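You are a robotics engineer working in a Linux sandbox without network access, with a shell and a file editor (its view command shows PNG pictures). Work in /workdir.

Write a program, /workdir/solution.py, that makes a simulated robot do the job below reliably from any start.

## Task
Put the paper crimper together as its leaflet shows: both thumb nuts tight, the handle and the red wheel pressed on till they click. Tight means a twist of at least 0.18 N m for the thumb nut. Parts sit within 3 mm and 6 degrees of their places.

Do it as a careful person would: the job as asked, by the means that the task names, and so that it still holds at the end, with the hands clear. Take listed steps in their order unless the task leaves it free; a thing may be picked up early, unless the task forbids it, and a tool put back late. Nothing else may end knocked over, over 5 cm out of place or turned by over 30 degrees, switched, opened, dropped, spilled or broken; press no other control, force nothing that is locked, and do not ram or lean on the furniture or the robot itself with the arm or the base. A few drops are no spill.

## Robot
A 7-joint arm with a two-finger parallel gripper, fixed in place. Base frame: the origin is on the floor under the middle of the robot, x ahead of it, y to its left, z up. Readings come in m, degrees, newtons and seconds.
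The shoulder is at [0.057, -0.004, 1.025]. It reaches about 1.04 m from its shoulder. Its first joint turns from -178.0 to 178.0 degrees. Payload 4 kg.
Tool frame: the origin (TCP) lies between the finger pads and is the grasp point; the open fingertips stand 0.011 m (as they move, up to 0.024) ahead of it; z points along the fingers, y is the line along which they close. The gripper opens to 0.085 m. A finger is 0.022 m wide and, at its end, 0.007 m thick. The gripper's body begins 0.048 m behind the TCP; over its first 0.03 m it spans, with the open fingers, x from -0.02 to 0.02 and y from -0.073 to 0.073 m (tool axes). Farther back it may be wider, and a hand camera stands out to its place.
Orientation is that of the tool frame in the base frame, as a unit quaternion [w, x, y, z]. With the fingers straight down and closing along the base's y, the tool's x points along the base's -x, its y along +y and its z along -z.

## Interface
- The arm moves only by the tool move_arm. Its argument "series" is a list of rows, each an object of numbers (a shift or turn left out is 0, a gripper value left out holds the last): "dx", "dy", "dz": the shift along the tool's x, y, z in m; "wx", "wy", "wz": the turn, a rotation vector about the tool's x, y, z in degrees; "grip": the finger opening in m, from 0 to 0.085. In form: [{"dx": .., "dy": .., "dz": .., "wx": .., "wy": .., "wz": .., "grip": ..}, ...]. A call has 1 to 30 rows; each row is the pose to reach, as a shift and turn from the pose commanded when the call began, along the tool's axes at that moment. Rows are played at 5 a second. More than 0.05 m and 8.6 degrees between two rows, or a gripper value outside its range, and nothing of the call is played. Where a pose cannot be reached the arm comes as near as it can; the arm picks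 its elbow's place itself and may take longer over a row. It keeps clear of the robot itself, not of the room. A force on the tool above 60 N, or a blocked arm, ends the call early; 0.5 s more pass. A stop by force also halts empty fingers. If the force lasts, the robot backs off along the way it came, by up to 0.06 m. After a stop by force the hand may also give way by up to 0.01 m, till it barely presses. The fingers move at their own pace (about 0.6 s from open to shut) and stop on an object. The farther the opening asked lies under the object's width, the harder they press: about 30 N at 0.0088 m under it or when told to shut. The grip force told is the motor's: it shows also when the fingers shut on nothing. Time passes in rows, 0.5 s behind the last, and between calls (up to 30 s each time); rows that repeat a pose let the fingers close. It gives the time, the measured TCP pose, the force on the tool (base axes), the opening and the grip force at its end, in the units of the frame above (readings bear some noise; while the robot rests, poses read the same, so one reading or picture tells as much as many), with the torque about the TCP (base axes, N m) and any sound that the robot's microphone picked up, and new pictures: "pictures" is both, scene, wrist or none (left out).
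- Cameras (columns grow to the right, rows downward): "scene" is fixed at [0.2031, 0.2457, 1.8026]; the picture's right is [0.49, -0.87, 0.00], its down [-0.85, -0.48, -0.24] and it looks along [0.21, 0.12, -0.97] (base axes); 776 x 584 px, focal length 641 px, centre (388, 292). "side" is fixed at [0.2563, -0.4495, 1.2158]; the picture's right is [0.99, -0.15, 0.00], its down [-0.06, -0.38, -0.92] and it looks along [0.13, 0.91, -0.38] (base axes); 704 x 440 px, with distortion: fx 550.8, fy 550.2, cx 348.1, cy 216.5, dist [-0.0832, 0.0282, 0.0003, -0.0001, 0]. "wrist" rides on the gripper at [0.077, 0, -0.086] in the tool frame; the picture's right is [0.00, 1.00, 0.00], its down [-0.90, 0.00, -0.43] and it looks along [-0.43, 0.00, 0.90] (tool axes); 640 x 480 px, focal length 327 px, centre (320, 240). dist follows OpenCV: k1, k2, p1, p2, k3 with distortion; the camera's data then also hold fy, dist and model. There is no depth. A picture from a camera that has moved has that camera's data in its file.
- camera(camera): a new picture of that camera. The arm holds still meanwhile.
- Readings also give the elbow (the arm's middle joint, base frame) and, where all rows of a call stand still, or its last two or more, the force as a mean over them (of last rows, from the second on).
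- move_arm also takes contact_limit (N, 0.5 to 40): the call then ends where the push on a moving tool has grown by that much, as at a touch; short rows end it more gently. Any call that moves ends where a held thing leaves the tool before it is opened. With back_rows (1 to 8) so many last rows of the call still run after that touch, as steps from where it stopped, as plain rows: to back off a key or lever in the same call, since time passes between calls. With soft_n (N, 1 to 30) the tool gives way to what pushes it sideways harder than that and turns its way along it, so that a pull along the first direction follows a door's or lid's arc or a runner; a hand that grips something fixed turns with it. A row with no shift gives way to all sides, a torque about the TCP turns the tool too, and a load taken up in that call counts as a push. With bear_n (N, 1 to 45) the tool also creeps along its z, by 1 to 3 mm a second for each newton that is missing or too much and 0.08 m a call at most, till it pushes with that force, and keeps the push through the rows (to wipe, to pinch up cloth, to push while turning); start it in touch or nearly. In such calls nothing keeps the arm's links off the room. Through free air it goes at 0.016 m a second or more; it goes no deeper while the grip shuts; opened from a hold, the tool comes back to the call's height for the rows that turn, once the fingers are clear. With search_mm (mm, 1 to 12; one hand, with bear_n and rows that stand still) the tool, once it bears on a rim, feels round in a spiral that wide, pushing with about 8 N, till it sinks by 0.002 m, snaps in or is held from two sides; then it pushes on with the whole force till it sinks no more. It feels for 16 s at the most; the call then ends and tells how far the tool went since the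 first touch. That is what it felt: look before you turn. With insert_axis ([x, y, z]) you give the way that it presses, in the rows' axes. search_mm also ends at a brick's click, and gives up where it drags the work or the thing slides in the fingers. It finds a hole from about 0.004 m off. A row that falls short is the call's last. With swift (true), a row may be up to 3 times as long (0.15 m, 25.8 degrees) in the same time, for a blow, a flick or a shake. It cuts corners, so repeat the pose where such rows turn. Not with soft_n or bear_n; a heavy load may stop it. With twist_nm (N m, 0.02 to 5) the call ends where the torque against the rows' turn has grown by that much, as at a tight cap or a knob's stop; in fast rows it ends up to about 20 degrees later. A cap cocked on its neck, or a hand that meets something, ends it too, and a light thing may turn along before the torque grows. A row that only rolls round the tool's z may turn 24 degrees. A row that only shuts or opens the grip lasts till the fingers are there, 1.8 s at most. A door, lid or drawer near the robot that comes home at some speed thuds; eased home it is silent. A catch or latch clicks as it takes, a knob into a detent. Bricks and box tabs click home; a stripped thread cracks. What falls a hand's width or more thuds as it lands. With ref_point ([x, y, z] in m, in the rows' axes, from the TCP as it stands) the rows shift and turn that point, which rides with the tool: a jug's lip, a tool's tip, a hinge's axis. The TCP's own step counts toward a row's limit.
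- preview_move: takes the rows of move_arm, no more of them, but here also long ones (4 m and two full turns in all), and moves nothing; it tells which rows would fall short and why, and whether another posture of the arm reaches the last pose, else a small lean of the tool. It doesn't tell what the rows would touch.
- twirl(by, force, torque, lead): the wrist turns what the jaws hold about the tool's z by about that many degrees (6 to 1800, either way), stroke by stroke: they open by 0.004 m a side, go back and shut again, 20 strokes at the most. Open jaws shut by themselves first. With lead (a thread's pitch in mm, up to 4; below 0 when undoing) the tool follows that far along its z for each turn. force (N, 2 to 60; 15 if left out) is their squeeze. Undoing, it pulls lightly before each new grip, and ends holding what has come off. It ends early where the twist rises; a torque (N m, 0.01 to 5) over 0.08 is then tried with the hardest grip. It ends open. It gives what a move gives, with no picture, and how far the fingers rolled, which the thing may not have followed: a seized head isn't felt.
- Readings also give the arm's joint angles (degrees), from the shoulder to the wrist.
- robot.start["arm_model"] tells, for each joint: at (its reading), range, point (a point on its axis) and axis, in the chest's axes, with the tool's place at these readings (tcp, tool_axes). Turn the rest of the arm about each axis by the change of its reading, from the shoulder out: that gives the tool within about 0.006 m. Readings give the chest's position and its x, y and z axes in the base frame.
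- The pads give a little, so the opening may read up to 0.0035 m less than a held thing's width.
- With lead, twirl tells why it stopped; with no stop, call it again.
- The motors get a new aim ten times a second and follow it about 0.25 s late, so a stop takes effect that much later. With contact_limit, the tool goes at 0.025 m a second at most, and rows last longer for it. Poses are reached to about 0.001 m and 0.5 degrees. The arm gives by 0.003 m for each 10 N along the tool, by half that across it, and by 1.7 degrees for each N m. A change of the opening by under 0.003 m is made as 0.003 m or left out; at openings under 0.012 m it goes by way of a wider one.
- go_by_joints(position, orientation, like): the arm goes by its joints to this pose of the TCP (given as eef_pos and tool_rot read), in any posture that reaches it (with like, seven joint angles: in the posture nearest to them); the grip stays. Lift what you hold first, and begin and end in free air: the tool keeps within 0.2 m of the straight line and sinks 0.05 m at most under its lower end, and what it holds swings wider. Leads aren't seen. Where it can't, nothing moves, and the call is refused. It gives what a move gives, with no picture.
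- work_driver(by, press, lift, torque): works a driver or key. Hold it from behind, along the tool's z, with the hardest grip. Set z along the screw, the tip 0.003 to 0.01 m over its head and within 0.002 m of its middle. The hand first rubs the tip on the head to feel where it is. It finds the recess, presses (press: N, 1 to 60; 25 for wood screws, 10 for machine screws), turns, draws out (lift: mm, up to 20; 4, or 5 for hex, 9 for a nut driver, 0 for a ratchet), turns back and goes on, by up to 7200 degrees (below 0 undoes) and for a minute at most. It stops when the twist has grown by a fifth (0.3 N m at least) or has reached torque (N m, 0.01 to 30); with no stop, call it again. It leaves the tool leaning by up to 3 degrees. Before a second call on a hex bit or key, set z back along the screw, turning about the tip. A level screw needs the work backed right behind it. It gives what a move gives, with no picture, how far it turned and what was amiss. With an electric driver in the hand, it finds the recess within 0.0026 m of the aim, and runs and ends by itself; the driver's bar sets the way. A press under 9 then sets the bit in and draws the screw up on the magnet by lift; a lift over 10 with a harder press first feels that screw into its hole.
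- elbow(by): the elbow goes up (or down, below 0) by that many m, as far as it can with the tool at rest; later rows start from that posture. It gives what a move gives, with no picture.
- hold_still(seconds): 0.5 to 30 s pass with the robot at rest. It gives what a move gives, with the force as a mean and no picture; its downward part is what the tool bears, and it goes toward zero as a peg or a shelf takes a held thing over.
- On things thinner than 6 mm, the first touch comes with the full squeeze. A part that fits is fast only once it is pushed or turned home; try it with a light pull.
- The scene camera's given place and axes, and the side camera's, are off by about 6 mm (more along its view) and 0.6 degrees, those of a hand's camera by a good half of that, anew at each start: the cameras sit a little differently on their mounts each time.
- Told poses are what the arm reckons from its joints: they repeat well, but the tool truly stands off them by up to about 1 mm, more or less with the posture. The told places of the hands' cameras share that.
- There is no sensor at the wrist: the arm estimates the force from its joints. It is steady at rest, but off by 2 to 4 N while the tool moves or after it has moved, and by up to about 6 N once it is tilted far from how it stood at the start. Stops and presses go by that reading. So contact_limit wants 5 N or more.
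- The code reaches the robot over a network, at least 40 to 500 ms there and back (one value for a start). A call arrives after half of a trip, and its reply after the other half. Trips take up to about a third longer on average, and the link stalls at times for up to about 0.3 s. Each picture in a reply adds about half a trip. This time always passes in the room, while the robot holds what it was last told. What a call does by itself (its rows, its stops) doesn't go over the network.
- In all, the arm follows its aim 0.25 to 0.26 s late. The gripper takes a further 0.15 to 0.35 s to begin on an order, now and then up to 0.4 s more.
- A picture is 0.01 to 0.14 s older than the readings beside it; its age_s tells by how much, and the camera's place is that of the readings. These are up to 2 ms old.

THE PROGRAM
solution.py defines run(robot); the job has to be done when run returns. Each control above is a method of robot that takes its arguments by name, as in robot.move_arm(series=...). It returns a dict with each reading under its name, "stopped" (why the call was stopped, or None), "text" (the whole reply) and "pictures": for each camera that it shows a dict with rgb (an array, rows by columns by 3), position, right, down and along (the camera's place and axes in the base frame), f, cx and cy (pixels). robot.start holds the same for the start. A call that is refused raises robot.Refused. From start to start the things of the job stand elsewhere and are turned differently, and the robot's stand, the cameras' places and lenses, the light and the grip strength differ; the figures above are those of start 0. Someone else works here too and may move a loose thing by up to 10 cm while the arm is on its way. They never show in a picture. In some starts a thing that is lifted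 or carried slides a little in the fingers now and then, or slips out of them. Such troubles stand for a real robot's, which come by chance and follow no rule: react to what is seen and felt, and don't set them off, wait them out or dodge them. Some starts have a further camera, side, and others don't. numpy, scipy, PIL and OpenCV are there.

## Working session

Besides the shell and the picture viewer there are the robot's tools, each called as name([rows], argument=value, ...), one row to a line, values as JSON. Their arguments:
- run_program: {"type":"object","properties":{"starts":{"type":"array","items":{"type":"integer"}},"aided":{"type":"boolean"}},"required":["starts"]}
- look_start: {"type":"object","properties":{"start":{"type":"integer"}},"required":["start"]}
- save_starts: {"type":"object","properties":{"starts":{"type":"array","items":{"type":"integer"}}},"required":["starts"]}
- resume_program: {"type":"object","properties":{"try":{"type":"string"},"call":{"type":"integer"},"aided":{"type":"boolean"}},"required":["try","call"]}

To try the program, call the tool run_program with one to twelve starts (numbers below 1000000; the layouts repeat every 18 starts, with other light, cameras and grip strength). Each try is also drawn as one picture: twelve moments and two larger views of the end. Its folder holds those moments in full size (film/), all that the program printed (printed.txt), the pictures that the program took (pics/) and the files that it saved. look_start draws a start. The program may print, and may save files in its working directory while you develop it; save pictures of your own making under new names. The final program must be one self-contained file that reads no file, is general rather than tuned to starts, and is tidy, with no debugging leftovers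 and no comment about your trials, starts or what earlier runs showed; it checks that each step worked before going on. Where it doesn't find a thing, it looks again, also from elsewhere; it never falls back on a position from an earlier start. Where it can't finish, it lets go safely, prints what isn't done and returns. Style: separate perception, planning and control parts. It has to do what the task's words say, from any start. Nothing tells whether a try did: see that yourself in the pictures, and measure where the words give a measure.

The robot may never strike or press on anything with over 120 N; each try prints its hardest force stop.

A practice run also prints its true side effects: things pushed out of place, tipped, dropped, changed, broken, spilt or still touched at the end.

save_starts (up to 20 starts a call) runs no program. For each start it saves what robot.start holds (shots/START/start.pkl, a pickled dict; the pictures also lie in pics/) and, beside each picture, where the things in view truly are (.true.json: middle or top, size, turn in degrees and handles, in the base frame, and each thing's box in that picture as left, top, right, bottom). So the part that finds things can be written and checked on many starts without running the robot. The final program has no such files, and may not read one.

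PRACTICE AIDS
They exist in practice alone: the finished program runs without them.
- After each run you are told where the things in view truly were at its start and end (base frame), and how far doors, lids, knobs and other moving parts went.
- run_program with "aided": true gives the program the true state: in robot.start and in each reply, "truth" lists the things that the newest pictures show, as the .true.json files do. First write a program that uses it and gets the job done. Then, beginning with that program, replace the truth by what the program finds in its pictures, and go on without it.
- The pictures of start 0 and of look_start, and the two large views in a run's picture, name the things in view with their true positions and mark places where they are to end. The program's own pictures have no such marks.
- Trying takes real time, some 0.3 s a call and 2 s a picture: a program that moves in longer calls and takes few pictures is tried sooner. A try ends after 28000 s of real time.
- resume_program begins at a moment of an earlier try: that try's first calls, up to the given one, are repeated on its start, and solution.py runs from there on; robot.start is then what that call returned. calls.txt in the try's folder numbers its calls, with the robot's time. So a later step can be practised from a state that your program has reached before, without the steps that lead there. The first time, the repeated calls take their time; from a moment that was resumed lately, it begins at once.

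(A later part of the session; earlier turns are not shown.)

```bash
cd /workdir && cat p/3_perception.py
```

```text
# ======================================================================================================================
# Perception
# ======================================================================================================================

class View:
    """A picture with its camera. For the wrist camera it also knows the tool's pose and the fingers' gap."""

    def __init__(self, picture, mount=None, gap=None, shift=(0, 0, 0)):
        rgb = picture["rgb"]
        self.f, self.middle = picture["f"], np.array([picture["cx"], picture["cy"]]) - 0.5
        if picture.get("dist") is not None:
            lens = np.array([[self.f, 0, self.middle[0]], [0, picture.get("fy", self.f), self.middle[1]], [0, 0, 1]])
            pinhole = lens.copy()
            pinhole[1, 1] = self.f
            rgb = cv2.undistort(rgb, lens, np.array(picture["dist"], float), None, pinhole)
        self.image = cv2.GaussianBlur(rgb.astype(np.float32), (0, 0), 0.6)
        self.size = np.array(rgb.shape[1::-1])
        axes = np.array([picture["right"], picture["down"], picture["along"]]).T
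        self.camera = Pose(np.add(picture["position"], shift), Rotation.from_matrix(axes).as_matrix())
        self.tool, self.hand, self.layers = None, [], {}
        if mount is not None:
            self.tool = self.camera @ CAMERA_MOUNT.inv()
            self.camera = self.tool @ mount
            self.hand = [(shape, self.tool) for shape in hand_shapes(round(gap / MM))[:2]]

    def project(self, points):
        q = self.camera.inv() @ points
        return q[..., :2] / np.maximum(q[..., 2:], 1e-3) * self.f + self.middle

    def frames(self, points, border=6):
        """Which of the points fall inside the picture."""
        pixels = self.project(points)
        ahead = (points - self.camera.p) @ self.camera.R[:, 2] > 0.04
        return ahead & (pixels > border).all(-1) & (pixels < self.size - border).all(-1)

    def sees(self, points, others=()):
        """Which of the points are in the picture and hidden neither by the hand nor by the other things."""
        seen = self.frames(points)
        for shape, pose in self.hand + [(thing.kind.shape, thing.pose) for thing in others]:
            if seen.any() and self.may_hide(shape, pose, points):
                local = pose.inv()
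                seen[seen] = ~shape.hides(local @ self.camera.p, local @ points[seen])
        return seen

    def may_hide(self, shape, pose, points):
        sight, to_shape = unit(points - self.camera.p), pose @ shape.centre - self.camera.p
        return np.linalg.norm(np.cross(sight, to_shape), axis=1).min() < shape.radius

    def pixel_size(self, point):
        return float((point - self.camera.p) @ self.camera.R[:, 2]) / self.f

    def layer(self, name):
        """A map of how much each pixel has a colour (0 to 1), or the picture's structure tensor."""
        if not self.layers:
            self.layers = colour_layers(self.image)
            gx, gy = (cv2.Sobel(self.image, cv2.CV_32F, *order, scale=1 / 8) for order in ((1, 0), (0, 1)))
            self.layers["tensor"] = np.dstack([(gx * gx).sum(2), 2 * (gx * gy).sum(2), (gy * gy).sum(2)])
            self.layers["clear"] = np.ones(self.image.shape[:2], np.float32)
            for shape, pose in self.hand:
                self.layers["clear"] *= 1 - cv2.dilate(self.silhouette(shape, pose), np.ones((7, 7)))
        return self.layers[name]

    def silhouette(self, shape, pose):
        mask = np.zeros(self.image.shape[:2], np.uint8)
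        for solid in shape.solids:
            pixels = np.clip(self.project(pose @ solid.corners), -4000, 4000)
            cv2.fillConvexPoly(mask, cv2.convexHull(np.round(pixels * 16).astype(np.int32)), 1, shift=4)
        return mask


def sample(layer, pixels):
    pixels = np.atleast_3d(pixels.astype(np.float32)) if pixels.ndim == 3 else pixels[None].astype(np.float32)
    return cv2.remap(layer, pixels, None, cv2.INTER_LINEAR)


def colour_layers(image):
    """Rates each pixel for each of the kit's colours, by chroma and by brightness against the bench and trays."""
    r, g, b = np.moveaxis(np.log(image + 8), 2, 0)
    redness, blueness, bright = r - g, b - g, image.max(2)
    blue = ramp(blueness, 0.1, 0.17) * ramp(-redness, -0.05, 0.03)
    plain = (1 - ramp(np.abs(blueness), 0.12, 0.2)) * (1 - ramp(np.abs(redness), 0.16, 0.24))
    ground = (bright > 80) & (bright < 235) & (redness < -0.02) & ((plain > 0.5) | (blue > 0.5))
    light = bright / (np.median(bright[ground]) if ground.sum() > 500 else 160)
    grain = np.sqrt(np.maximum(cv2.blur(light * light, (5, 5)) - cv2.blur(light, (5, 5)) ** 2, 0))
    grey = plain * ramp(light, 0.35, 0.5)
    layers = {"blue": blue * ramp(light, 0.25, 0.35),
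              "teal": ramp(-redness, 0.15, 0.26) * ramp(-blueness, -0.15, -0.08) * ramp(blueness, -0.4, -0.3),
              "gold": ramp(-blueness, 0.25, 0.5) * ramp(-redness, -0.7, -0.5),
              "red": ramp(redness, 0.3, 0.55) * ramp(blueness, -0.4, -0.25),
              "black": ramp(-light, -0.62, -0.48) * ramp(-blueness, -0.3, -0.2) * ramp(blueness, -0.4, -0.25)
              * (1 - ramp(np.abs(redness), 0.2, 0.3)),
              "paper": plain * ramp(light, 1.08, 1.22),
              "white": grey * (0.5 + 0.5 * ramp(light, 1.08, 1.22)),
              "steel": plain * (0.5 + 0.5 * ramp(grain, 0.04, 0.1))}
    return {name: layer.astype(np.float32) for name, layer in layers.items()}


class Outline:
    """The edge points of a shape at a pose that a view shows, with their pixels and outward normals there."""

    def __init__(self, shape, pose, view, others=(), hidden_by_hand=True):
        eye = pose.inv() @ view.camera.p
        points, tangents, outward, silhouette = shape.outline(eye)
        self.facing = len(points)
        seen = view.sees(pose @ points, others) if hidden_by_hand else view.frames(pose @ points)
        points, tangents, outward = points[seen], tangents[seen], outward[seen]
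        beyond = eye + (points + 1.2 * MM * outward - eye) * 3
        self.outer = silhouette[seen] & ~shape.hides(eye, beyond)
        self.points = pose @ points
        self.pixels = view.project(self.points)
        along = unit(view.project(pose @ (points + 1e-4 * tangents)) - self.pixels)
        normals = along[:, ::-1] * (1, -1)
        outwards = view.project(pose @ (points + 1e-4 * outward)) - self.pixels
        self.normals = normals * np.where((normals * outwards).sum(1) < 0, -1, 1)[:, None]

    def __len__(self):
        return len(self.points)

    def weights(self):
        """Weights that sum to one and favour the rarer directions, so that a long thing's ends count too."""
        bins = (np.arctan2(self.normals[:, 1], self.normals[:, 0]) % np.pi * 12 / np.pi).astype(int) % 12
        crowd = ndimage.convolve1d(np.bincount(bins, minlength=12), [1, 2, 3, 2, 1], mode="wrap")
        weights = (1 + self.outer) / (crowd[bins] + 0.1 * crowd.max()) ** 0.8
        return weights / weights.sum()

    def match(self, view, reach):
        """For each point, how many pixels outward the picture's edge lies, and how far it is to be trusted."""
        steps = np.arange(-reach - 1, reach + 1.01, 0.5)
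        ray = self.pixels[:, None] + steps[:, None] * self.normals[:, None]
        along = (self.normals[:, ::-1] * (1, -1))[:, None]
        profile = sum(sample(view.image, ray + k * along) for k in (-1.2, 0, 1.2)) / 3
        slope, steps = np.linalg.norm(profile[:, 2:] - profile[:, :-2], axis=2), steps[1:-1]
        inner = slope[:, 1:-1]
        merit = inner * (inner >= slope[:, :-2]) * (inner > slope[:, 2:]) * np.exp(-0.8 * (steps[1:-1] / reach) ** 2)
        rows, best = np.arange(len(self)), merit.argmax(1) + 1
        before, peak, after = (slope[rows, best + k] for k in (-1, 0, 1))
        offsets = steps[best] + np.clip(0.25 * (before - after) / np.minimum(before - 2 * peak + after, -1e-6), -1, 1)
        return offsets, ramp(peak, 3, 13) * (merit.max(1) > 0)

    def jacobian(self, view, origin):
        """How far each point moves outward, in pixels, for a nudge of the shape about an origin."""
        q = view.camera.inv() @ self.points
        slopes = np.c_[self.normals, -(self.normals * q[:, :2]).sum(1) / q[:, 2]] * (view.f / q[:, 2:])
        slopes = slopes @ view.camera.R.T
        return np.c_[slopes, np.cross(self.points - origin, slopes)]


def stiffness(shift_mm, turn_degrees, axes=LEVEL, pivot=(0, 0, 0)):
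    """The weight of a belief about a pose that is good to so many mm and degrees along the given axes, at a pivot
    that lies so far from the pose's origin."""
    weight = np.zeros((6, 6))
    weight[:3, :3] = axes @ np.diag((np.array(shift_mm, float) * MM) ** -2) @ axes.T
    weight[3:, 3:] = axes @ np.diag(np.radians(turn_degrees) ** -2) @ axes.T
    lever = np.eye(6)
    lever[:3, 3:] = np.cross(np.eye(3), pivot).T
    return lever.T @ weight @ lever


def robust_step(groups, weight, offset, reach):
    """The step that best meets groups of edge equations (jacobian, offsets, trust) and a belief that it is -offset."""
    step = np.zeros(len(offset))
    for _ in range(6):
        normal, pull = weight.copy(), -weight @ offset
        for jacobian, offsets, trust in groups:
            w = trust / (1 + ((offsets - jacobian @ step) / max(0.6, reach / 4)) ** 2) ** 2
            w *= 4 * min(1, 100 / len(w))
            normal += (jacobian * w[:, None]).T @ jacobian
            pull += (jacobian * w[:, None]).T @ offsets
        step = np.linalg.solve(normal, pull)
    return step


def fit(shape, start, views, belief, others=(), reaches=(4, 3, 2, 2), prior=None):
    """Moves a shape from a pose till its edges lie on those in the views. belief ties it to the prior pose.
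    The silhouette may lie a fraction of a pixel too far out or in, all round."""
    pose, prior, weight = start, prior or start, block_diag(belief, 0.4 ** -2)
    for reach in reaches:
        outlines = [(Outline(shape, pose, view, others), view) for view in views]
        groups = [(np.c_[o.jacobian(view, pose.p), o.outer], *o.match(view, reach)) for o, view in outlines if len(o) > 10]
        pose = pose.nudged(robust_step(groups, weight, np.r_[pose.offset_from(prior), 0], reach)[:6])
    return pose


def rate(kind, pose, view, others=()):
    """How well a view bears out a thing at a pose, from 0 to 1: by its edges and by its colour."""
    outline = Outline(kind.shape, pose, view, others)
    if len(outline) < max(20, 0.15 * outline.facing) or outline.outer.sum() < 8:
        return 0.0
    offsets, trust = outline.match(view, 2)
    slack = max(1, 0.5 * MM / view.pixel_size(pose.p))
    support = outline.weights() @ (np.sqrt(trust) * ramp(-np.abs(offsets), -1.6 * slack, -0.7 * slack))
    inset = max(1.5, 1.5 * MM / view.pixel_size(pose.p))
    pixels, normals = outline.pixels[outline.outer], outline.normals[outline.outer]
    inside = np.maximum(*(sample(view.layer(kind.colour), pixels - k * inset * normals) for k in (1, 2))).mean()
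    return float(support * ramp(inside, 0.05, 0.5))


def best_shift(kind, pose, view, shifts, others=()):
    """Of the shifts of a thing from a pose, the one that suits the view best: its score and the shifted pose."""
    outline = Outline(kind.shape, pose, view, others)
    if len(outline) < max(20, 0.15 * outline.facing) or outline.outer.sum() < 8:
        return -1.0, pose
    some = slice(None, None, 1 + len(outline) // 200)
    normals, outer, weights = outline.normals[some], outline.outer[some], outline.weights()[some]
    pixels = view.project(outline.points[some] + shifts[:, None])
    squares = np.c_[normals[:, 0] ** 2, normals.prod(1), normals[:, 1] ** 2]
    slope = np.sqrt(np.maximum((sample(view.layer("tensor"), pixels) * squares).sum(2), 0))
    score = np.average(slope / (slope + 6), axis=1, weights=weights)
    if outer.any():
        colour, inset = view.layer(kind.colour), max(2, 1.5 * MM / view.pixel_size(pose.p))
        inside, outside = (sample(colour, pixels[:, outer] + k * inset * normals[outer]) for k in (-1, 1))
        score += 0.7 * np.average(inside - outside, axis=1, weights=weights[outer])
    return float(score.max()), pose.shifted(shifts[score.argmax()])


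def grid(a, b, step):
    """Shifts on a square grid that reaches as far as two vectors do, to either side."""
    along, across = (np.arange(-n, n + 1)[:, None] * step * unit(v) for v in (a, b) for n in [int(np.linalg.norm(v) / step)])
    return (along[:, None] + across).reshape(-1, 3)


def plan_view(view, layer, height, middle, radius, cell):
    """A layer as it would look from straight above if all lay at one height, and which of its cells are seen."""
    steps = np.arange(-int(radius / cell), int(radius / cell) + 1) * cell
    points = np.dstack([*np.meshgrid(middle[0] + steps, middle[1] + steps), np.full((len(steps),) * 2, height)])
    pixels = np.clip(view.project(points), -10, 4000)
    return points, sample(view.layer(layer), pixels), sample(view.layer("clear"), pixels) * view.frames(points, 1)


@lru_cache(maxsize=None)
def footprints(kind, rest_index, cell):
    """For each yaw, a resting thing's footprint and a band round it, as masks that sum to one."""
    half = int((kind.shape.radius + 12 * MM) / cell) + 2
    band = np.ones((2 * int(max(3 * MM, 0.07 * kind.shape.radius) / cell + 1) + 1,) * 2, np.uint8)
    prints, rest = [], kind.rests[rest_index]
    for yaw in kind.yaws(rest, 6 if kind.shape.radius > 0.05 else 15):
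        pose = kind.resting(rest, yaw, np.zeros(3), 0)
        inside = np.zeros((2 * half + 1,) * 2, np.uint8)
        for solid in kind.shape.solids:
            corners = np.round(((pose @ solid.corners)[:, :2] / cell + half) * 16).astype(np.int32)
            cv2.fillConvexPoly(inside, cv2.convexHull(corners), 1, shift=4)
        around = cv2.dilate(inside, band, iterations=2) - cv2.dilate(inside, band if band.size > 9 else None)
        prints.append((yaw, inside.astype(np.float32) / inside.sum(), around.astype(np.float32) / around.sum()))
    return prints


def likely_places(kind, rest_index, view, middle, radius, floor, count):
    """Places (with a yaw and a score) where a patch of the kind's colour has about its footprint."""
    cell = max(1.5 * MM, kind.shape.radius / 35)
    lying = Thing(kind, kind.resting(kind.rests[rest_index], 0, middle, floor))
    height = floor + min(lying.centre[2] - floor, 0.012 if kind is FRAME else 0.02)
    points, colour, seen = plan_view(view, kind.colour, height, middle, radius + kind.shape.radius, cell)
    best, best_yaw = np.zeros_like(colour), np.zeros_like(colour)
    for yaw, inside, around in footprints(kind, rest_index, cell):
        share, within, band_share, outside = (cv2.filter2D(layer, -1, mask, borderType=cv2.BORDER_CONSTANT)
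                                              for mask in (inside, around) for layer in (seen, colour * seen))
        score = (within / np.maximum(share, 0.7) - outside / np.maximum(band_share, 0.5))
        best_yaw[score > best] = yaw
        best = np.maximum(best, score)
    best[np.linalg.norm(points[..., :2] - middle[:2], axis=2) > radius] = 0
    places = []
    while len(places) < count and best.max() > 0.17:
        at = np.unravel_index(best.argmax(), best.shape)
        places.append((points[at], float(best_yaw[at]), float(best[at])))
        best[np.linalg.norm(points - points[at], axis=2) < min(0.7 * kind.shape.radius, 0.035)] = 0
    return places


LYING = stiffness((20, 20, 0.4), (0.15, 0.15, 20))


def settle(kind, rest, place, yaw, floor, view, others):
    """Searches and fits a resting thing near a place. Gives its merit and the thing, or None."""
    pixel, long = view.pixel_size(place), kind.shape.radius > 0.05
    yaws, reach = kind.yaws(rest, 10), max(7 * MM, 5 * pixel)
    if long and len(yaws) > 1:
        turns = (0, 90, 180, 270) if kind.shape.radius > 0.12 else (0, 180)
        yaws = [yaw + k + t for k in (-4, -2, 0, 2, 4) for t in turns if t <= yaws[-1]]
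    shifts = grid(X * max(reach, 0.024 * (kind.axis is X)), Y * reach, max(1.3 * pixel, 0.8 * MM))
    tried = [best_shift(kind, kind.resting(rest, y, place, floor), view, shifts @ turn(Z, y).T, others) for y in yaws]
    tried.sort(key=lambda t: -t[0])
    rivals = [tried[0]] + [t for t in tried if t[1].distance(tried[0][1])[1] > 45][:1]
    fitted = []
    for score, start in rivals:
        if score > 0.25:
            pose = fit(kind.shape, start, [view], LYING, others, (4, 3, 2))
            thing = Thing(kind, pose, rate(kind, pose, view, others))
            fitted.append((thing.quality + best_shift(kind, pose, view, np.zeros((1, 3)), others)[0], thing))
    return max(fitted, key=lambda f: f[0], default=(0, None))


def find(kind, view, middle, radius, floors, others=(), count=1, rests=None, least=0.55):
    """The resting things of a kind that a view shows round a place, best first. floors(place) gives the heights
    that a thing may lie on there."""
    found = []
    for index in range(len(kind.rests)) if rests is None else rests:
        for place, yaw, _ in likely_places(kind, index, view, middle, radius, floors(middle)[0], count + 2):
            for floor in floors(place):
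                merit, thing = settle(kind, kind.rests[index], place, yaw, floor, view, others)
                if thing and thing.quality > least:
                    found.append((merit - 0.06 * index, thing))
    kept = []
    for _, thing in sorted(found, key=lambda f: -f[0]):
        if not any(overlap(thing, other) for other in kept):
            kept.append(thing)
    return kept[:count]


def overlap(a, b):
    """Whether two things would fill the same space."""
    if np.linalg.norm(a.centre - b.centre) > a.kind.shape.radius + b.kind.shape.radius:
        return False
    small, large = sorted((a, b), key=lambda thing: thing.kind.shape.radius)
    points = (large.pose.inv() @ small.pose) @ small.kind.shape.skin(4 * MM)
    return np.mean(large.kind.shape.distance(points) < 1.5 * MM) > 0.25


def find_frame(view, middle, radius):
    """The frame, known by its teal base and turned so that its red stripe is where the view shows it."""
    for frame in find(FRAME, view, middle, radius, lambda place: [BENCH], count=2, least=0.3):
        for flip in (LEVEL, turn(Z, 180)):
            pose = frame.pose @ Pose(R=flip)
            stripe = pose @ (np.array([(x, y, 12) for x in range(-24, 25, 6) for y in (-70, -66)]) * MM)
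            if sample(view.layer("red"), view.project(stripe)).mean() > 0.35:
                return Thing(FRAME, pose, frame.quality)
    return None


def calibrate(frame, views, mount):
    """Fits the frame's pose and the camera's place on the hand together, to the frame's edges in views from
    several sides and to the open pads in them."""
    belief = np.zeros((12, 12))
    belief[:6, :6], belief[6:, 6:] = stiffness((30, 30, 3), (0.1, 0.1, 10)), stiffness((5, 5, 5), (0.6, 0.6, 0.6))
    prior = Pose(np.r_[frame.p[:2], BENCH], turn(Z, frame.yaw))
    for reach in (12, 9, 7, 5, 4, 4, 3, 2, 2):
        groups = []
        for view in views:
            view.camera = view.tool @ mount
            to_tool = np.kron(np.eye(2), view.tool.R)
            for shape, pose in ((FRAME.shape, frame), (OPEN_PADS, view.tool))[:1 if reach > 3 else 2]:
                outline = Outline(shape, pose, view, hidden_by_hand=shape is FRAME.shape)
                if len(outline) > 30:
                    jacobian = np.c_[outline.jacobian(view, frame.p) * (shape is FRAME.shape),
                                     -outline.jacobian(view, view.camera.p) @ to_tool]
                    groups.append((jacobian, *outline.match(view, reach)))
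        step = robust_step(groups, belief, np.r_[frame.offset_from(prior), mount.offset_from(CAMERA_MOUNT)], reach)
        frame, mount = frame.nudged(step[:6]), mount.nudged(step[6:])
    for view in views:
        view.camera = view.tool @ mount
    return frame, mount



class Scene:
    """What is known to be where."""

    def __init__(self):
        self.frame, self.trays, self.loose, self.seated = None, [], [], {}

    def mounted(self):
        return [Thing(seat.kind, self.frame.pose @ pose) for seat, pose in self.seated.items()]

    def things(self, but=None):
        return [thing for thing in [self.frame] + self.trays + self.loose + self.mounted() if thing is not but]

    def floors(self, kind, place):
        """The heights that a thing of a kind may rest on at a place, the likeliest first."""
        if (np.abs(self.frame.pose.inv() @ place)[:2] < FRAME.shape.solids[0].half[:2]).all():
            return [BENCH + FRAME.shape.solids[0].corners[:, 2].max(), BENCH]
        for tray in self.trays:
            inset = (tray.kind.shape.solids[0].half - np.abs(tray.pose.inv() @ place))[:2].min()
            if inset > -8 * MM:
                return [BENCH + TRAY_RIM] * (kind is BRIDGE) + [BENCH + TRAY_FLOOR] + [BENCH] * int(inset < 8 * MM)
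        return [BENCH] + [BENCH + TRAY_FLOOR] * (len(self.trays) < len(TRAYS))

    def search(self, kind, view, middle, radius, count):
        others = [self.frame] + self.mounted()
        return find(kind, view, middle, radius, lambda place: self.floors(kind, place), others, count)

    def note(self, thing):
        self.loose = [other for other in self.loose if not overlap(thing, other)] + [thing]

    def missing(self, kind):
        return KIT[kind] - sum(thing.kind is kind for thing in self.things())

    def survey(self, view, middle, radius=0.25):
        """Adds the trays and parts that a view shows and that aren't known yet."""
        for kind in TRAYS:
            if not any(tray.kind is kind for tray in self.trays):
                self.trays += find(kind, view, middle, 0.12, lambda place: [BENCH], [self.frame])
        for kind in KIT:
            if self.missing(kind) > 0:
                for thing in self.search(kind, view, middle, radius, KIT[kind]):
                    if all(thing.quality > other.quality for other in self.things() if overlap(thing, other)):
                        self.note(thing)

    def track_frame(self, view, others=()):
        """Fits the frame anew to a close view; tells how well the view bears it out."""
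        others = self.mounted() + list(others)
        belief = stiffness((1.5, 1.5, 0.3), (0.1, 0.1, 0.5))
        level = Pose(self.frame.pose.p, turn(Z, self.frame.pose.yaw))
        pose = fit(FRAME.shape, self.frame.pose, [view], belief, others, (5, 3, 2, 2), level)
        self.frame = Thing(FRAME, pose, rate(FRAME, pose, view, others))
        return self.frame.quality
```

```bash
cd /workdir && cat p/4_planning.py p/5_control.py
```

```text
# ======================================================================================================================
# Planning
# ======================================================================================================================

SHOULDER = np.array([0.06, 0, 1.025])
UPPER_ARM, FOREARM, WRIST_TO_TCP = 0.4208, 0.3144, 0.3095
REACH = 0.727
HOVER = 0.07
FINGERS_DOWN = turn(Y, 180)


def joint_angles(tool):
    """The joints' angles for a tool pose, with the elbow upright."""
    wrist = tool.p - WRIST_TO_TCP * tool.R[:, 2] - SHOULDER
    span = min(np.linalg.norm(wrist), REACH)
    base = np.arctan2(wrist[1], wrist[0])
    elbow = np.arccos(np.clip((span ** 2 - UPPER_ARM ** 2 - FOREARM ** 2) / (2 * UPPER_ARM * FOREARM), -1, 1))
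    shoulder = (np.arctan2(np.hypot(*wrist[:2]), wrist[2])
                - np.arctan2(FOREARM * np.sin(elbow), UPPER_ARM + FOREARM * np.cos(elbow)))
    cb, sb, cp, sp = np.cos(base), np.sin(base), np.cos(shoulder + elbow), np.sin(shoulder + elbow)
    rest = np.array([[cb * cp, sb * cp, -sp], [-sb, cb, 0], [cb * sp, sb * sp, cp]]) @ tool.R
    return np.degrees([base, shoulder, 0, elbow, -np.arctan2(rest[1, 2], rest[0, 2]),
                       np.arccos(np.clip(rest[2, 2], -1, 1)), -np.arctan2(-rest[2, 1], rest[2, 0])])


def attitude(q):
    """The tool's rotation at these joint angles."""
    return turn(Z, q[0]) @ turn(Y, q[1] + q[3]) @ turn(Z, -q[4]) @ turn(Y, q[5]) @ turn(Z, 180 - q[6])


def stretch(tool):
    return np.linalg.norm(tool.p - WRIST_TO_TCP * tool.R[:, 2] - SHOULDER)


def lean(tool):
    return np.degrees(np.arccos(np.clip(-tool.R[2, 2], -1, 1)))


def strain(tool):
    """How awkward a pose is for the arm: 0 when it is easy, infinite when it is beyond it."""
    if lean(tool) > 78 or stretch(tool) > REACH:
        return np.inf
    q = np.abs(joint_angles(tool))
    if q[3] > 141 or not 10 < q[5] < 111 or q[4] > 140 or q[6] > 166:
        return np.inf
    return (2 * ramp(stretch(tool), 0.69, REACH) + ramp(q[3], 122, 141) + ramp(-q[5], -28, -10) + ramp(q[5], 100, 111)
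            + ramp(q[4], 70, 140) + 1.5 * ramp(q[6], 125, 166) + 0.2 * q[6] / 180)


def within_reach(tool):
    """The pose, drawn in toward the shoulder as far as the arm's length asks."""
    wrist = tool.p - WRIST_TO_TCP * tool.R[:, 2] - SHOULDER
    excess = np.hypot(*wrist[:2]) - np.sqrt(max((REACH + 2 * MM) ** 2 - wrist[2] ** 2, 0.01))
    return tool.shifted(-max(excess, 0) * unit(wrist * (1, 1, 0)))


class Obstacles:
    """The things that the hand has to keep clear of, as points on their surfaces."""
    CELL = 0.005

    def __init__(self, scene, things):
        self.clouds = [thing.pose @ thing.kind.shape.skin((5 if thing.kind in TRAYS else 3) * MM) for thing in things]
        self.clouds.append(scene.frame.pose @ LEAFLET_STAND @ LEAFLET.skin(12 * MM))
        self.middles = np.array([(cloud.min(0) + cloud.max(0)) / 2 for cloud in self.clouds])
        self.radii = np.array([np.linalg.norm(np.ptp(cloud, axis=0)) / 2 for cloud in self.clouds])

    def plus(self, thing):
        """These obstacles and one more."""
        more = copy.copy(self)
        more.clouds = self.clouds + [thing.pose @ thing.kind.shape.skin(3 * MM)]
        more.middles, more.radii = np.vstack([self.middles, thing.centre]), np.r_[self.radii, thing.kind.shape.radius]
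        return more

    def clearance(self, shape, pose, enough):
        """How far a shape at a pose stays from the obstacles and the bench; no more than enough is told."""
        corners = pose @ shape.corners
        low, high = corners.min(0) - enough, corners.max(0) + enough
        gaps = np.linalg.norm(self.middles - np.clip(self.middles, low, high), axis=1)
        least = min(enough, corners[:, 2].min() - BENCH)
        for index in np.flatnonzero(gaps < self.radii):
            cloud = self.clouds[index]
            near = cloud[((cloud > low) & (cloud < high)).all(1)]
            if len(near):
                least = min(least, shape.distance(pose.inv() @ near).min())
        return least

    def crowding(self, tool, gap):
        """How cramped the hand is at a pose: 0 with room to spare, infinite when it might touch."""
        cost = 0
        for shape, (least, enough) in zip(hand_shapes(round(gap / MM)), ((1.2, 3), (2.5, 6), (6, 15))):
            room = self.clearance(shape, tool, enough * MM) / MM
            if room < least:
                return np.inf
            cost += ramp(-room, -enough, -least)
        return cost

    def heights(self, margin):
        """A map of the highest point within a margin of each cell, over 2.4 m round the robot."""
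        points = np.vstack(self.clouds)
        tops = np.full((480, 480), BENCH, np.float32)
        np.maximum.at(tops, self.cells(points), points[:, 2])
        return cv2.dilate(tops, np.ones((2 * int(margin / self.CELL) + 1,) * 2, np.uint8))

    def cells(self, points):
        return tuple(np.clip(np.round(points[:, :2] / self.CELL).astype(int) + 240, 0, 479).T)


def route(start, roll, goal, obstacles, gap, load=None):
    """Waypoints from one pose to another, over the obstacles, with the wrist turning as its joints allow. roll is
    the last joint's angle at the start, and load the held thing, in the tool frame."""
    points = np.vstack([shape.skin(0.012) for shape in hand_shapes(round(gap / MM))]
                       + ([load.pose @ load.kind.shape.skin(0.008)] if load else []))
    tops, steps = obstacles.heights(0.02), np.linspace(0, 1, 31)
    first, last = joint_angles(start), joint_angles(goal)
    first[6] += 360 * round((roll - first[6]) / 360)
    poses = [Pose(start.p + t * (goal.p - start.p), attitude(first + t * (last - first))) for t in steps]
    poses[0], poses[-1] = start, goal
    lift = np.zeros(len(steps))
    for _ in range(2):
        lifted = [within_reach(pose.shifted(up * Z)) @ points for pose, up in zip(poses, lift)]
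        lift = roof(np.maximum(lift + [(tops[obstacles.cells(p)] - p[:, 2]).max() + 0.018 for p in lifted], 0))
    return [start] + [within_reach(pose.shifted(up * Z)) for pose, up in zip(poses, lift)] + [goal]


def roof(values):
    """The lowest line over the values that has no dip."""
    top, at = values.copy(), np.arange(len(values))
    for i, j in itertools.combinations(at, 2):
        top[i:j + 1] = np.maximum(top[i:j + 1], np.interp(at[i:j + 1], (i, j), (values[i], values[j])))
    return top


def viewpoint(target, distance, roll, obstacles, heading=None):
    """An easy tool pose from which the wrist camera looks at a target from a distance, along a heading if given."""
    options = []
    for yaw in range(0, 360, 15) if heading is None else heading + np.arange(-45, 46, 15):
        for tilt in (0, -15, 15, -30, 30):
            R = turn(Z, yaw) @ turn(Y, -tilt) @ FINGERS_DOWN
            pose = Pose(target - R @ (CAMERA_MOUNT @ (distance * Z)), R)
            detour = abs(joint_angles(pose)[6] - roll) / 120 if heading is None else abs(yaw - heading) / 20
            options.append((strain(pose) + abs(tilt) / 15 + detour, pose))
    for cost, pose in sorted(options, key=lambda option: option[0]):
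        if cost < np.inf and obstacles.crowding(pose.shifted(-0.02 * Z), FULL_OPENING) < 1:
            return pose
    return None


class Grasp:
    """How a part is moved: by which grip, with the tool where in the part's own frame, from which pose to which
    (each as the twin that suits the hand), and with what opening the fingers come up to it."""

    def __init__(self, grip, hand, source, target, gap, cost):
        self.grip, self.hand, self.source, self.target, self.gap, self.cost = grip, hand, source, target, gap, cost


def hand_poses(kind):
    """Every way to hold a part: the grip, the tool's pose in the part's frame, and a cost."""
    for grip in kind.grips:
        across = np.roll(grip.closing, 1)
        rolled_alike = kind.axis is not None and abs(kind.axis @ grip.closing) > 0.5
        for side, angle in itertools.product(SIDES, [0] if rolled_alike else range(0, 360, 15)):
            y, z = side * grip.closing, turn(grip.closing, angle) @ across
            for rank, bite in enumerate(grip.bites):
                hand = Pose(grip.centre + (bite - fingertip(grip.width)) * z, np.c_[np.cross(y, z), y, z])
                yield grip, hand, grip.cost + 0.5 * rank


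class Station:
    """One end of a move: a part's pose there, what is round it, and where the hand comes from."""

    def __init__(self, thing, obstacles, back, upright=False):
        self.kind, self.back, self.upright = thing.kind, back, upright
        self.obstacles = obstacles.plus(thing)
        self.twins = [thing.kind.turned(thing.pose, thing.pose.R @ twin) for twin in thing.kind.twins()]
        self.ups = np.array([twin.R[2] for twin in self.twins])

    def options(self, hand):
        """The twins that the arm can serve with the hand placed so on the part, with their costs, easiest first."""
        options = []
        for index in np.flatnonzero(self.ups @ hand.R[:, 2] < (-0.995 if self.upright else -0.2)):
            tool = self.twins[index] @ hand
            cost = strain(tool) + 1.2 * (lean(tool) / 30) ** 1.5
            if cost < np.inf and strain(tool.shifted(self.back)) < np.inf:
                options.append((cost, self.twins[index]))
        return sorted(options, key=lambda option: option[0])

    def best(self, options, hand, grip, plays):
        """The cheapest of the options that leaves the hand room: its cost, its twin, and the fingers' opening."""
        best = (np.inf, None, None)
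        for (cost, twin), (rank, play) in itertools.product(options, enumerate(plays)):
            tool, gap = twin @ hand, min(grip.width + 2 * play, FULL_OPENING)
            cost += 0.4 * rank
            for back, opening in ((0, grip.width + 6 * MM), (0, gap), (0.3, gap), (0.6, gap), (1, gap)):
                if cost < best[0]:
                    cost += self.obstacles.crowding(tool.shifted(back * self.back), opening) * (0.5 if back == 0 else 0.1)
            if cost < best[0]:
                best = (cost, twin, gap)
        return best


def plan_grasp(source, target):
    """The best grasp that takes a part from one station to another, or None."""
    candidates = []
    for grip, hand, cost in hand_poses(source.kind):
        picks = source.options(hand)
        places = picks and target.options(hand)
        if places:
            candidates.append((cost + picks[0][0] + places[0][0], cost, grip, hand, picks, places))
    best = None
    for least, cost, grip, hand, picks, places in sorted(candidates, key=lambda candidate: candidate[0]):
        if best and least >= best.cost:
            break
        pick_cost, pick, gap = source.best(picks, hand, grip, (9 * MM, 5 * MM))
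        if pick_cost < np.inf:
            place_cost, place, _ = target.best(places, hand, grip, (4 * MM,))
            if cost + pick_cost + place_cost < (best.cost if best else np.inf):
                best = Grasp(grip, hand, pick, place, gap, cost + pick_cost + place_cost)
    return best


def loose_station(scene, thing):
    return Station(thing, Obstacles(scene, scene.things(but=thing)), 0.04 * Z)


def seat_station(scene, seat, leaving):
    frame = scene.frame.pose
    part = Thing(seat.kind, frame @ seat.pose.shifted(-seat.short * seat.way))
    back = -(seat.travel + 0.015) * frame.R @ seat.way
    return Station(part, Obstacles(scene, scene.things(but=leaving)), back, upright=seat.kind is NUT)

# ======================================================================================================================
# Control
# ======================================================================================================================

class Setback(Exception):
    """A step went wrong in a way that another attempt may mend."""


def paced(waypoints, stride):
    """Poses along the waypoints, one for each row, that start and end gently."""
    legs = [max(shift / stride, twist / 8) for shift, twist in map(Pose.distance, waypoints[1:], waypoints)]
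    marks = np.r_[0, np.cumsum(legs)]
    count = int(np.ceil(marks[-1])) + 2
    speeds = np.minimum(3, np.minimum(np.arange(1, count + 1), np.arange(count, 0, -1)))
    poses = []
    for mark in np.cumsum(speeds) / speeds.sum() * marks[-1]:
        leg = min(np.searchsorted(marks, mark, side="right"), len(legs)) - 1
        share = (mark - marks[leg]) / max(legs[leg], 1e-9)
        poses.append(waypoints[leg].nudged(share * waypoints[leg + 1].offset_from(waypoints[leg])))
    return poses


class Arm:
    """The arm, its fingers and its camera."""

    def __init__(self, robot):
        self.robot, self.mount, self.bias = robot, CAMERA_MOUNT, np.zeros(3)
        self.read(robot.start)

    def read(self, reply):
        """Takes in a reply's readings, with the pose as the camera's finer data give it."""
        w, x, y, z = reply["tool_rot"]
        self.reply, self.gap, self.force = reply, reply["opening"], np.array(reply["contact_force"])
        self.tool = Pose(reply["eef_pos"] + self.bias, Rotation.from_quat([x, y, z, w]).as_matrix())
        self.view, self.roll = None, reply["joint angles"][6]
        if "wrist" in (reply.get("pictures") or {}):
            self.take(reply["pictures"]["wrist"])
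        return reply

    def take(self, picture):
        self.view = View(picture, self.mount, self.gap)
        self.tool, self.bias = self.view.tool, self.view.tool.p - self.reply["eef_pos"]

    def look(self):
        """The wrist camera's view from where the arm stands."""
        if self.view is None:
            self.take(self.robot.camera(camera="wrist")["pictures"]["wrist"])
        return self.view

    def play(self, poses, gap=None, look=False, **options):
        """Plays poses as rows, in as many calls as it takes; tells whether something stopped the arm."""
        origin = self.tool
        for first in range(0, len(poses), 30):
            rows = []
            for pose in poses[first:first + 30]:
                step = (origin.inv() @ pose).offset_from(Pose())
                rows.append(dict(zip(("dx", "dy", "dz", "wx", "wy", "wz"), np.r_[step[:3], np.degrees(step[3:])].tolist())))
            if gap is not None:
                rows[0]["grip"] = float(np.clip(gap, 0, FULL_OPENING))
            if look and first + 30 >= len(poses):
                options["pictures"] = "wrist"
            reply = self.read(self.robot.move_arm(series=rows, **options))
            if reply["stopped"] or "out of reach" in reply["text"]:
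                return reply["stopped"] or "out of reach"
            origin = poses[first + len(rows) - 1]
        return None

    def follow(self, waypoints, gap=None, look=False, stride=0.044):
        """Moves through free air."""
        poses = paced([self.tool] + waypoints, stride)
        stop = self.play(poses + poses[-1:] * look, gap, look)
        if stop and self.tool.distance(waypoints[-1])[0] > 0.004:
            raise Setback(f"the arm stopped short ({stop})")

    def feel(self, goal, limit, speed=0.025, look=False):
        """Moves straight toward a pose till the push on the tool has grown by the limit; tells how far it is short."""
        start = self.tool
        step = goal.offset_from(start)
        count = int(np.ceil(max(np.linalg.norm(step[:3]) * 5 / speed, start.distance(goal)[1] / 4, 1)))
        self.play([start.nudged(step * (k + 1) / count) for k in range(count)], look=look, contact_limit=limit)
        return float((goal.p - self.tool.p) @ unit(step[:3]))

    def grip(self, gap, look=False):
        self.play([self.tool] * 2, gap, look)

    def straighten(self):
        """Puts the elbow back upright where it has drifted; the tool must be in free air."""
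        upright = joint_angles(self.tool)
        if np.abs(upright - self.reply["joint angles"]).max() > 40 and strain(self.tool) < np.inf:
            x, y, z, w = Rotation.from_matrix(self.tool.R).as_quat().tolist()
            try:
                self.read(self.robot.go_by_joints(position=(self.tool.p - self.bias).tolist(), orientation=[w, x, y, z],
                                                  like=upright.tolist()))
            except self.robot.Refused:
                pass
```

```bash
cd /workdir && cat p/6_job.py dev/build.py dev/wrap.py v/lib.py v/t4.py
```

```text
# ======================================================================================================================
# The job
# ======================================================================================================================

class Job:
    def __init__(self, robot):
        self.robot, self.arm, self.scene = robot, Arm(robot), Scene()
        self.load, self.grasp = None, None

    # ---- getting about

    def obstacles(self):
        return Obstacles(self.scene, self.scene.things())

    def travel(self, goal, gap=None, look=True):
        width = self.arm.gap if gap is None else max(gap, self.arm.gap)
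        self.arm.follow(route(self.arm.tool, self.arm.roll, goal, self.obstacles(), width, self.load)[1:], gap, look)
        log("travel", np.array(self.arm.reply["joint angles"]), joint_angles(goal), self.arm.tool.distance(goal))

    def look_at(self, target, distance, heading=None):
        pose = viewpoint(target, distance, self.arm.roll, self.obstacles(), heading)
        if pose is None:
            return None
        self.travel(pose, FULL_OPENING)
        return self.arm.look()

    # ---- finding things

    def locate_frame(self):
        middle = np.array([0.3, 0.1, BENCH])
        frame = find_frame(View(self.robot.start["pictures"]["scene"]), middle, 0.7)
        frame = frame or find_frame(self.arm.look(), middle, 0.7)
        self.scene.frame = frame
        inward = np.degrees(np.arctan2(*(SHOULDER - frame.pose.p)[1::-1]))
        views = []
        for heading in inward + np.sign(self.arm.roll) * np.array([-90, 0, 90]):
            views.append(self.look_at(self.scene.frame.centre, 0.27, heading))
            if len(views) == 1:
                self.scene.frame = find_frame(views[0], frame.pose.p, 0.1)
        pose, self.arm.mount = calibrate(self.scene.frame.pose, views, self.arm.mount)
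        self.scene.frame = Thing(FRAME, pose)
        log("frame", pose.p * 1e3, pose.yaw, "mount", self.arm.mount.offset_from(CAMERA_MOUNT) * 1e3)

    def survey(self):
        for side in SIDES:
            spot = self.scene.frame.pose @ (side * 0.27, -0.04, 0)
            self.scene.survey(self.look_at(spot, 0.36), spot)
        for t in self.scene.things():
            log(t.kind.name, t.centre * 1e3, round(t.pose.yaw), round(t.quality, 2))

    # ---- picking up

    def plan(self, seat, thing):
        return plan_grasp(loose_station(self.scene, thing), seat_station(self.scene, seat, thing))

    def fetch(self, seat):
        things = [thing for thing in self.scene.loose if thing.kind is seat.kind]
        plans = [(self.plan(seat, thing), thing) for thing in things]
        grasp, thing = min(((g, t) for g, t in plans if g), key=lambda plan: plan[0].cost)
        kind = thing.kind
        for _ in range(4):
            hover = within_reach((grasp.source @ grasp.hand).shifted(HOVER * Z))
            self.travel(hover, grasp.gap)
            found = self.scene.search(kind, self.arm.look(), thing.centre, 0.03, 1)
            found = found or self.scene.search(kind, self.arm.look(), thing.centre, 0.13, 1)
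            self.scene.loose.remove(thing)
            thing = found[0]
            self.scene.note(thing)
            pose = kind.nearest_twin(thing.pose, grasp.source)
            shift, twist = pose.distance(grasp.source)
            log("hover", kind.name, thing.centre * 1e3, thing.quality, shift, twist)
            if shift < 0.006 and twist < 8:
                grasp.source = pose
                break
            grasp = self.plan(seat, thing)
        pick = grasp.source @ grasp.hand
        self.arm.follow([pick.shifted(0.04 * Z), pick.shifted(0.022 * Z)], stride=0.02)
        short = self.arm.feel(pick, 10, look=True)
        others = self.scene.things(but=thing)
        pose = fit(kind.shape, grasp.source, [self.arm.look()], LYING, others, (8, 5, 3, 2))
        log("down", short, (pose.offset_from(grasp.source)) * 1e3, rate(kind, pose, self.arm.look(), others))
        pick = pose @ grasp.hand
        if pick.distance(self.arm.tool)[0] > 0.7 * MM:
            self.arm.feel(pick, 10)
        self.arm.grip(grasp.grip.width - 0.012, look=True)
        self.scene.loose.remove(thing)
        self.grasp, self.load = grasp, Thing(kind, grasp.hand.inv())
        self.track_load()
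        log("closed", self.arm.gap, self.arm.reply["grasp_force"], self.arm.force)
        self.arm.follow([self.arm.tool.shifted(0.04 * Z)], stride=0.015)

    def track_load(self):
        view, kind = self.arm.look(), self.load.kind
        start = view.tool @ self.load.pose
        belief = stiffness((2, 0.3, 1), (0.7, 4, 0.7), view.tool.R, start.R @ self.grasp.grip.centre)
        pose = fit(kind.shape, start, [view], belief, self.scene.things(), (8, 5, 3, 2, 2))
        self.load = Thing(kind, view.tool.inv() @ pose, rate(kind, pose, view, self.scene.things()))
        step = self.load.pose.offset_from(self.grasp.hand.inv())
        log("load", (self.load.pose @ self.grasp.grip.centre - self.grasp.hand.inv() @ self.grasp.grip.centre) * 1e3, np.degrees(step[3:]), self.load.quality)

    # ---- putting in

    def tool_for(self, seat, target, back):
        """The tool's pose that holds the load so far back from its seat."""
        return self.scene.frame.pose @ target.shifted(-back * seat.way) @ self.load.pose.inv()

    def insert(self, seat):
        target = (self.scene.frame.pose.inv() @ self.grasp.target).shifted(seat.short * seat.way)
        self.travel(self.tool_for(seat, target, seat.travel + 0.02))
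        for _ in range(4):
            view = self.arm.look()
            self.track_load()
            quality = self.scene.track_frame(view, [Thing(seat.kind, view.tool @ self.load.pose)])
            goal = self.tool_for(seat, target, seat.travel + 0.005)
            shift, twist = goal.distance(self.arm.tool)
            log("align", self.scene.frame.pose.p * 1e3, self.scene.frame.pose.yaw, quality, (goal.p - self.arm.tool.p) * 1e3, twist, self.arm.force)
            if shift < 0.4 * MM and twist < 0.4:
                break
            self.arm.follow([goal], look=True, stride=0.008)
        short = self.arm.feel(self.tool_for(seat, target, seat.travel - 0.005), 7, speed=0.008)
        log("entry", short, self.arm.force, self.arm.reply["stopped"])
        if seat.kind is NUT:
            self.arm.look()
            for _ in range(5):
                reply = self.arm.read(self.robot.twirl(by=1800, lead=THREAD_PITCH_MM, torque=0.3))
                log(reply["text"])
                self.arm.look()
                if "twist" in reply["text"]:
                    break
        else:
            beyond = 0.006 if seat.kind in (HANDLE, WHEEL) else 0.001
            short = self.arm.feel(self.tool_for(seat, target, seat.short - beyond), 30 if beyond > 0.002 else 10, speed=0.015, look=True)
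            log("seat", short - beyond, self.arm.force, self.arm.reply["stopped"], self.arm.reply["text"] if beyond > 0.002 else "")
        self.arm.grip(self.grasp.grip.width + 0.008)
        self.load = None
        self.scene.seated[seat] = seat.pose
        self.arm.follow([self.arm.tool.shifted(-(seat.travel + 0.03) * self.scene.frame.pose.R @ seat.way)], look=True, stride=0.025)

    def work(self):
        if self.scene.frame is None:
            self.locate_frame()
            self.survey()
        for seat in SEATS:
            if seat not in self.scene.seated:
                checkpoint(self, seat.name)
                self.fetch(seat)
                checkpoint(self, seat.name + " held")
                self.insert(seat)


def run(robot):
    Job(robot).work()
"build.py [try call] [entry-file]: development build of solution.py"
import sys,glob,pickle
a=sys.argv[1:]; state=None; base=0; entry='_ENTRY = lambda job: job.work()\n'
if a and a[-1].endswith('.py'): entry=open(a.pop()).read()
if a:
    d=glob.glob('/workdir/runs/%03d_*'%int(a[0]))[0]; L=pickle.load(open(d+'/log.pkl','rb')); base=int(a[1])
    k=max(m for m in L['marks'] if m<=base); print('resume',d,base,L['marks'][k][0],k); state=L['marks'][k][1]
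src=''.join(open(f).read() for f in sorted(glob.glob('/workdir/p/[1-9]*.py')))
open('/workdir/solution.py','w').write(src+open('/workdir/dev/wrap.py').read()+f'_STATE = {state!r}\n_BASE = {base}\n'+entry)


# ---- development wrapper
import pickle, base64, zlib, time, io, traceback
np.set_printoptions(precision=2, suppress=True, linewidth=200)
_calls = []
def log(*a):
    print('[%d]' % (len(_calls) + _BASE), *[round(x, 4) if isinstance(x, float) else x for x in a], flush=True)
_NAMED = {}
for _i, _o in enumerate([FRAME] + TRAYS + list(KIT) + SEATS + [g for k in KIT for g in k.grips]): _NAMED[_i] = _o
def _enc(o):
    for i, n in _NAMED.items():
        if o is n: return ('named', i)
    if isinstance(o, (Pose, Thing, Scene, Grasp)): return ('obj', type(o).__name__, _enc(o.__dict__))
    if isinstance(o, dict): return ('dict', [(_enc(k), _enc(v)) for k, v in o.items()])
    if isinstance(o, (list, tuple)): return ('list', [_enc(v) for v in o])
    if isinstance(o, np.ndarray): return ('arr', o.tolist())
    if isinstance(o, np.generic): return ('raw', o.item())
    return ('raw', o)
def _dec(e):
    if e[0] == 'named': return _NAMED[e[1]]
    if e[0] == 'obj':
        o = object.__new__(globals()[e[1]]); o.__dict__.update(_dec(e[2])); return o
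    if e[0] == 'dict': return {_dec(k): _dec(v) for k, v in e[1]}
    if e[0] == 'list': return [_dec(v) for v in e[1]]
    if e[0] == 'arr': return np.array(e[1])
    return e[1]
_marks = {}
def checkpoint(job, name):
    log('=====', name, job.arm.reply['clock'], job.arm.reply['joint angles'])
    _marks[len(_calls) + _BASE] = (name, _enc([{k: v for k, v in job.__dict__.items() if k not in ('robot', 'arm')}, job.arm.mount, job.arm.bias]))
class _Logged:
    def __init__(s, robot): s._r = robot; s.start = robot.start; s.Refused = robot.Refused
    def __getattr__(s, name):
        def call(**kw):
            try: out = getattr(s._r, name)(**kw)
            except s._r.Refused as e:
                log('REFUSED', name, e); _calls.append((name, kw, str(e))); raise
            _calls.append((name, kw, out))
            t = out['text']
            if out['stopped'] and 'contact_limit' not in kw: log('STOP', name, out['stopped'])
            for l in t.split('\n'):
                if 'out of reach' in l or 'sound' in l or 'heard' in l: log('  !', l)
            return out
        return call
def _pack(o):
    if isinstance(o, dict): return {k: int(v[::7, ::7].astype(int).sum()) if k == 'rgb' else _pack(v) for k, v in o.items()}
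    return o
def run(robot):
    r = _Logged(robot)
    try:
        job = Job(r)
        if _STATE:
            d, job.arm.mount, job.arm.bias = _dec(_STATE); job.__dict__.update(d); job.arm.read(r.start)
        _ENTRY(job)
    except Exception:
        print(traceback.format_exc())
    finally:
        log('end; cpu', time.process_time())
        if type(robot).__name__ != 'Replay':
            pickle.dump(dict(start=_pack(dict(robot.start)), calls=[(n, k, _pack(o if isinstance(o, str) else dict(o))) for n, k, o in _calls], marks=_marks, base=_BASE, state=_STATE), open('log.pkl', 'wb'))
import glob,pickle,json,time,os,sys
exec(''.join(open(f).read() for f in sorted(glob.glob('/workdir/p/[1-9]*.py'))))
np.set_printoptions(precision=2,suppress=True,linewidth=200)
def overlay(view,things,sc=1.5,others=(),crop=None,rot=False):
    im=cv2.resize(np.clip(view.image,0,255).astype(np.uint8)[:,:,::-1],None,fx=sc,fy=sc,interpolation=cv2.INTER_CUBIC); U=[]
    for t in things:
        o=Outline(t.kind.shape,t.pose,view,[x for x in others if x is not t])
        if not len(o): continue
        d,w=o.match(view,2); U.append(o.pixels)
        for u,a,b in zip(o.pixels,d,w): cv2.circle(im,tuple(np.round(((u+.5)*sc-.5)*8).astype(int)),7,(0,255,0) if abs(a)<1 and b>.2 else (255,0,255),-1,cv2.LINE_AA,3)
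        if not crop: cv2.putText(im,'%s %.2f'%(t.kind.name[:4],t.quality),tuple((o.pixels.max(0)*sc).astype(int)),0,.5,(0,255,255),1)
    if crop:
        c=(U[0].min(0)+U[0].max(0))/2*sc if U else np.array(im.shape[1::-1])/2; W,H=crop
        x=int(np.clip(c[0]-W/2,0,im.shape[1]-W));y=int(np.clip(c[1]-H/2,0,im.shape[0]-H)); im=im[y:y+H,x:x+W]
    return im[::-1,::-1].copy() if rot else im
def sheet(ims,out='/workdir/v/a.png',W=1960):
    h=max(i.shape[0] for i in ims); w=max(i.shape[1] for i in ims)
    ims=[cv2.copyMakeBorder(i,0,h-i.shape[0],0,w-i.shape[1],0) for i in ims]
    c=max(1,min(len(ims),W//w))
    while len(ims)%c: ims.append(np.zeros_like(ims[0]))
    cv2.imwrite(out,np.vstack([np.hstack(ims[i:i+c]) for i in range(0,len(ims),c)]))
def truth(d):
    seen={}
    for c in ['scene','side','wrist']:
        for t in json.load(open(f'/workdir/shots/{d}/pics/000_{c}.true.json'))['things']: seen[(t['name'],tuple(t['centre']))]=t
    return list(seen.values())
_PICS={}
def _unpack(o):
    if isinstance(o,dict): return {k:_PICS.get(v) if k=='rgb' else _unpack(v) for k,v in o.items()}
    return o
def rundir(n): return glob.glob('/workdir/runs/%03d_*'%int(n))[0]
def load(n):
    for f in glob.glob(rundir(n)+'/pics/*.png'):
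        im=cv2.imread(f)[:,:,::-1].copy(); _PICS[int(im[::7,::7].astype(int).sum())]=im
    L=pickle.load(open(rundir(n)+'/log.pkl','rb')); L['start']=_unpack(L['start'])
    L['calls']={i+1+L['base']:(a,b,_unpack(c)) for i,(a,b,c) in enumerate(L['calls'])}; L['calls'][L['base']]=('start',{},L['start']); return L
def gap_at(L,i):
    while 'opening' not in L['calls'][i][2]: i-=1
    return L['calls'][i][2]['opening']
def view_at(L,i,mount=CAMERA_MOUNT): return View(L['calls'][i][2]['pictures']['wrist'],mount,gap_at(L,i))
class Replay:
    replay=True
    class Refused(Exception): pass
    def __init__(s,L): s.L=L; s.start=L['start']; s.i=L['base']
    def __getattr__(s,name):
        def call(**kw):
            s.i+=1; n,k,o=s.L['calls'][s.i]
            assert n==name,(s.i,n,name)
            if isinstance(o,str): raise s.Refused(o)
            return o
        return call
def replay(n,upto=10**9,src=None,quiet=True):
    "runs the try's own program on its recorded replies; returns its namespace and the fits made"
    L=load(n); G={'__name__':'sol'}; exec(src or open(rundir(n)+'/solution.py').read(),G); fits=[]; f0=G['fit']; R=Replay(L)
    def fit_(shape,start,views,*a,**k):
        if R.i>upto: raise SystemExit
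        p=f0(shape,start,views,*a,**k)
        fr=sys._getframe(1); fits.append((R.i,fr.f_code.co_name,[q for q in [G['FRAME']]+G['TRAYS']+list(G['KIT']) if q.shape is shape][0].name,p.p,p.R)); return p
    G['fit']=fit_
    if quiet: G['log']=lambda *a:None
    try: G['run'](R)
    except SystemExit: pass
    return G,fits
KINDS={k.name:k for k in [FRAME]+TRAYS+list(KIT)}
def mount_of(n):
    for l in open(rundir(n)+'/printed.txt'):
        if ' mount [' in l: return CAMERA_MOUNT.nudged(np.array(l.split('mount [')[1].split(']')[0].split(),float)*1e-3)
def picview(f,mount,gap):
    j=json.load(open(f[:-3]+'json')); j['rgb']=cv2.imread(f)[:,:,::-1].copy(); return View(j,mount,gap)
exec(open('/workdir/v/lib.py').read())
for d in (6,8,10,116):
    s=pickle.load(open(f'shots/{d}/start.pkl','rb')); q=s['tool_rot']
    T=Pose(s['eef_pos'],Rotation.from_quat(q[1:]+q[:1]).as_matrix()); print(joint_angles(T),s['joint angles'],np.abs(attitude(joint_angles(T))-T.R).max())
T=Pose([.5,.2,.9],turn([1,2,3],40)@FINGERS_DOWN); print(np.abs(attitude(joint_angles(T))-T.R).max())
NAMES={k.name:k for k in list(KIT)+TRAYS}
def scene_of(d):
    sc=Scene(); T=truth(d)
    FR={0:[.41,.495,0],1:[.375,.46,0],2:[.445,.46,0],4:[.41,.495,0],5:[.49,.11,0],6:[.269,.495,0],7:[.375,.53,0],8:[.304,.53,0],9:[.481,.495,0],10:[.375,.46,0],11:[.481,.495,0],12:[.516,.46,0],13:[.375,.46,0],14:[.375,.53,0],16:[.304,.46,0],17:[.41,.354,0],3:[.49,0,0],15:[.41,.46,0]}
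    f=[t['centre'] for t in T if t['name']=='crimper frame']
    f=f[0] if f else FR[d%18]
    sc.frame=Thing(FRAME,Pose(f[:2]+[BENCH],turn(Z,-90 if d%18 in(3,5) else -45)))
    for t in T:
        k=NAMES.get(t['name'])
        if k is None: continue
        rest=LEVEL
        if k is HANDLE and t['foot_top_z'][1]-t['foot_top_z'][0]<.02: rest=ON_SIDE
        if k is BLOCK and t['foot_top_z'][1]-t['foot_top_z'][0]>.023: rest=ON_SIDE
        yaw=t['yaw']+(90 if k in(FLUTED,RUBBER) else 0)
        th=Thing(k,k.resting(rest,yaw,np.array(t['centre']),t['foot_top_z'][0]))
        (sc.trays if k in TRAYS else sc.loose).append(th)
    return sc
def desc(tool): return 'lean%2.0f q%s'%(lean(tool),joint_angles(tool)[3:].round().astype(int))
for d in map(int,sys.argv[1:]):
    sc=scene_of(d); print('--',d)
    for seat in SEATS:
        t0=time.time(); c=[t for t in sc.loose if t.kind is seat.kind]
        if c:
            th=c[0]; g=plan_grasp(loose_station(sc,th),seat_station(sc,seat,th))
            if g is None: print('%-26s NONE'%seat.name, th.centre, '%.1fs'%(time.time()-t0))
            else:
                bite=(g.hand.p-g.grip.centre)@g.hand.R[:,2]+fingertip(g.grip.width)
                print('%-26s cost %.1f w%2.0f bite %.0f gap %.0f pick %s place %s %.1fs'%(seat.name,g.cost,g.grip.width*1e3,bite*1e3,g.gap*1e3,desc(g.source@g.hand),desc(g.target@g.hand),time.time()-t0))
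            sc.loose.remove(th)
        sc.seated[seat]=seat.pose
```

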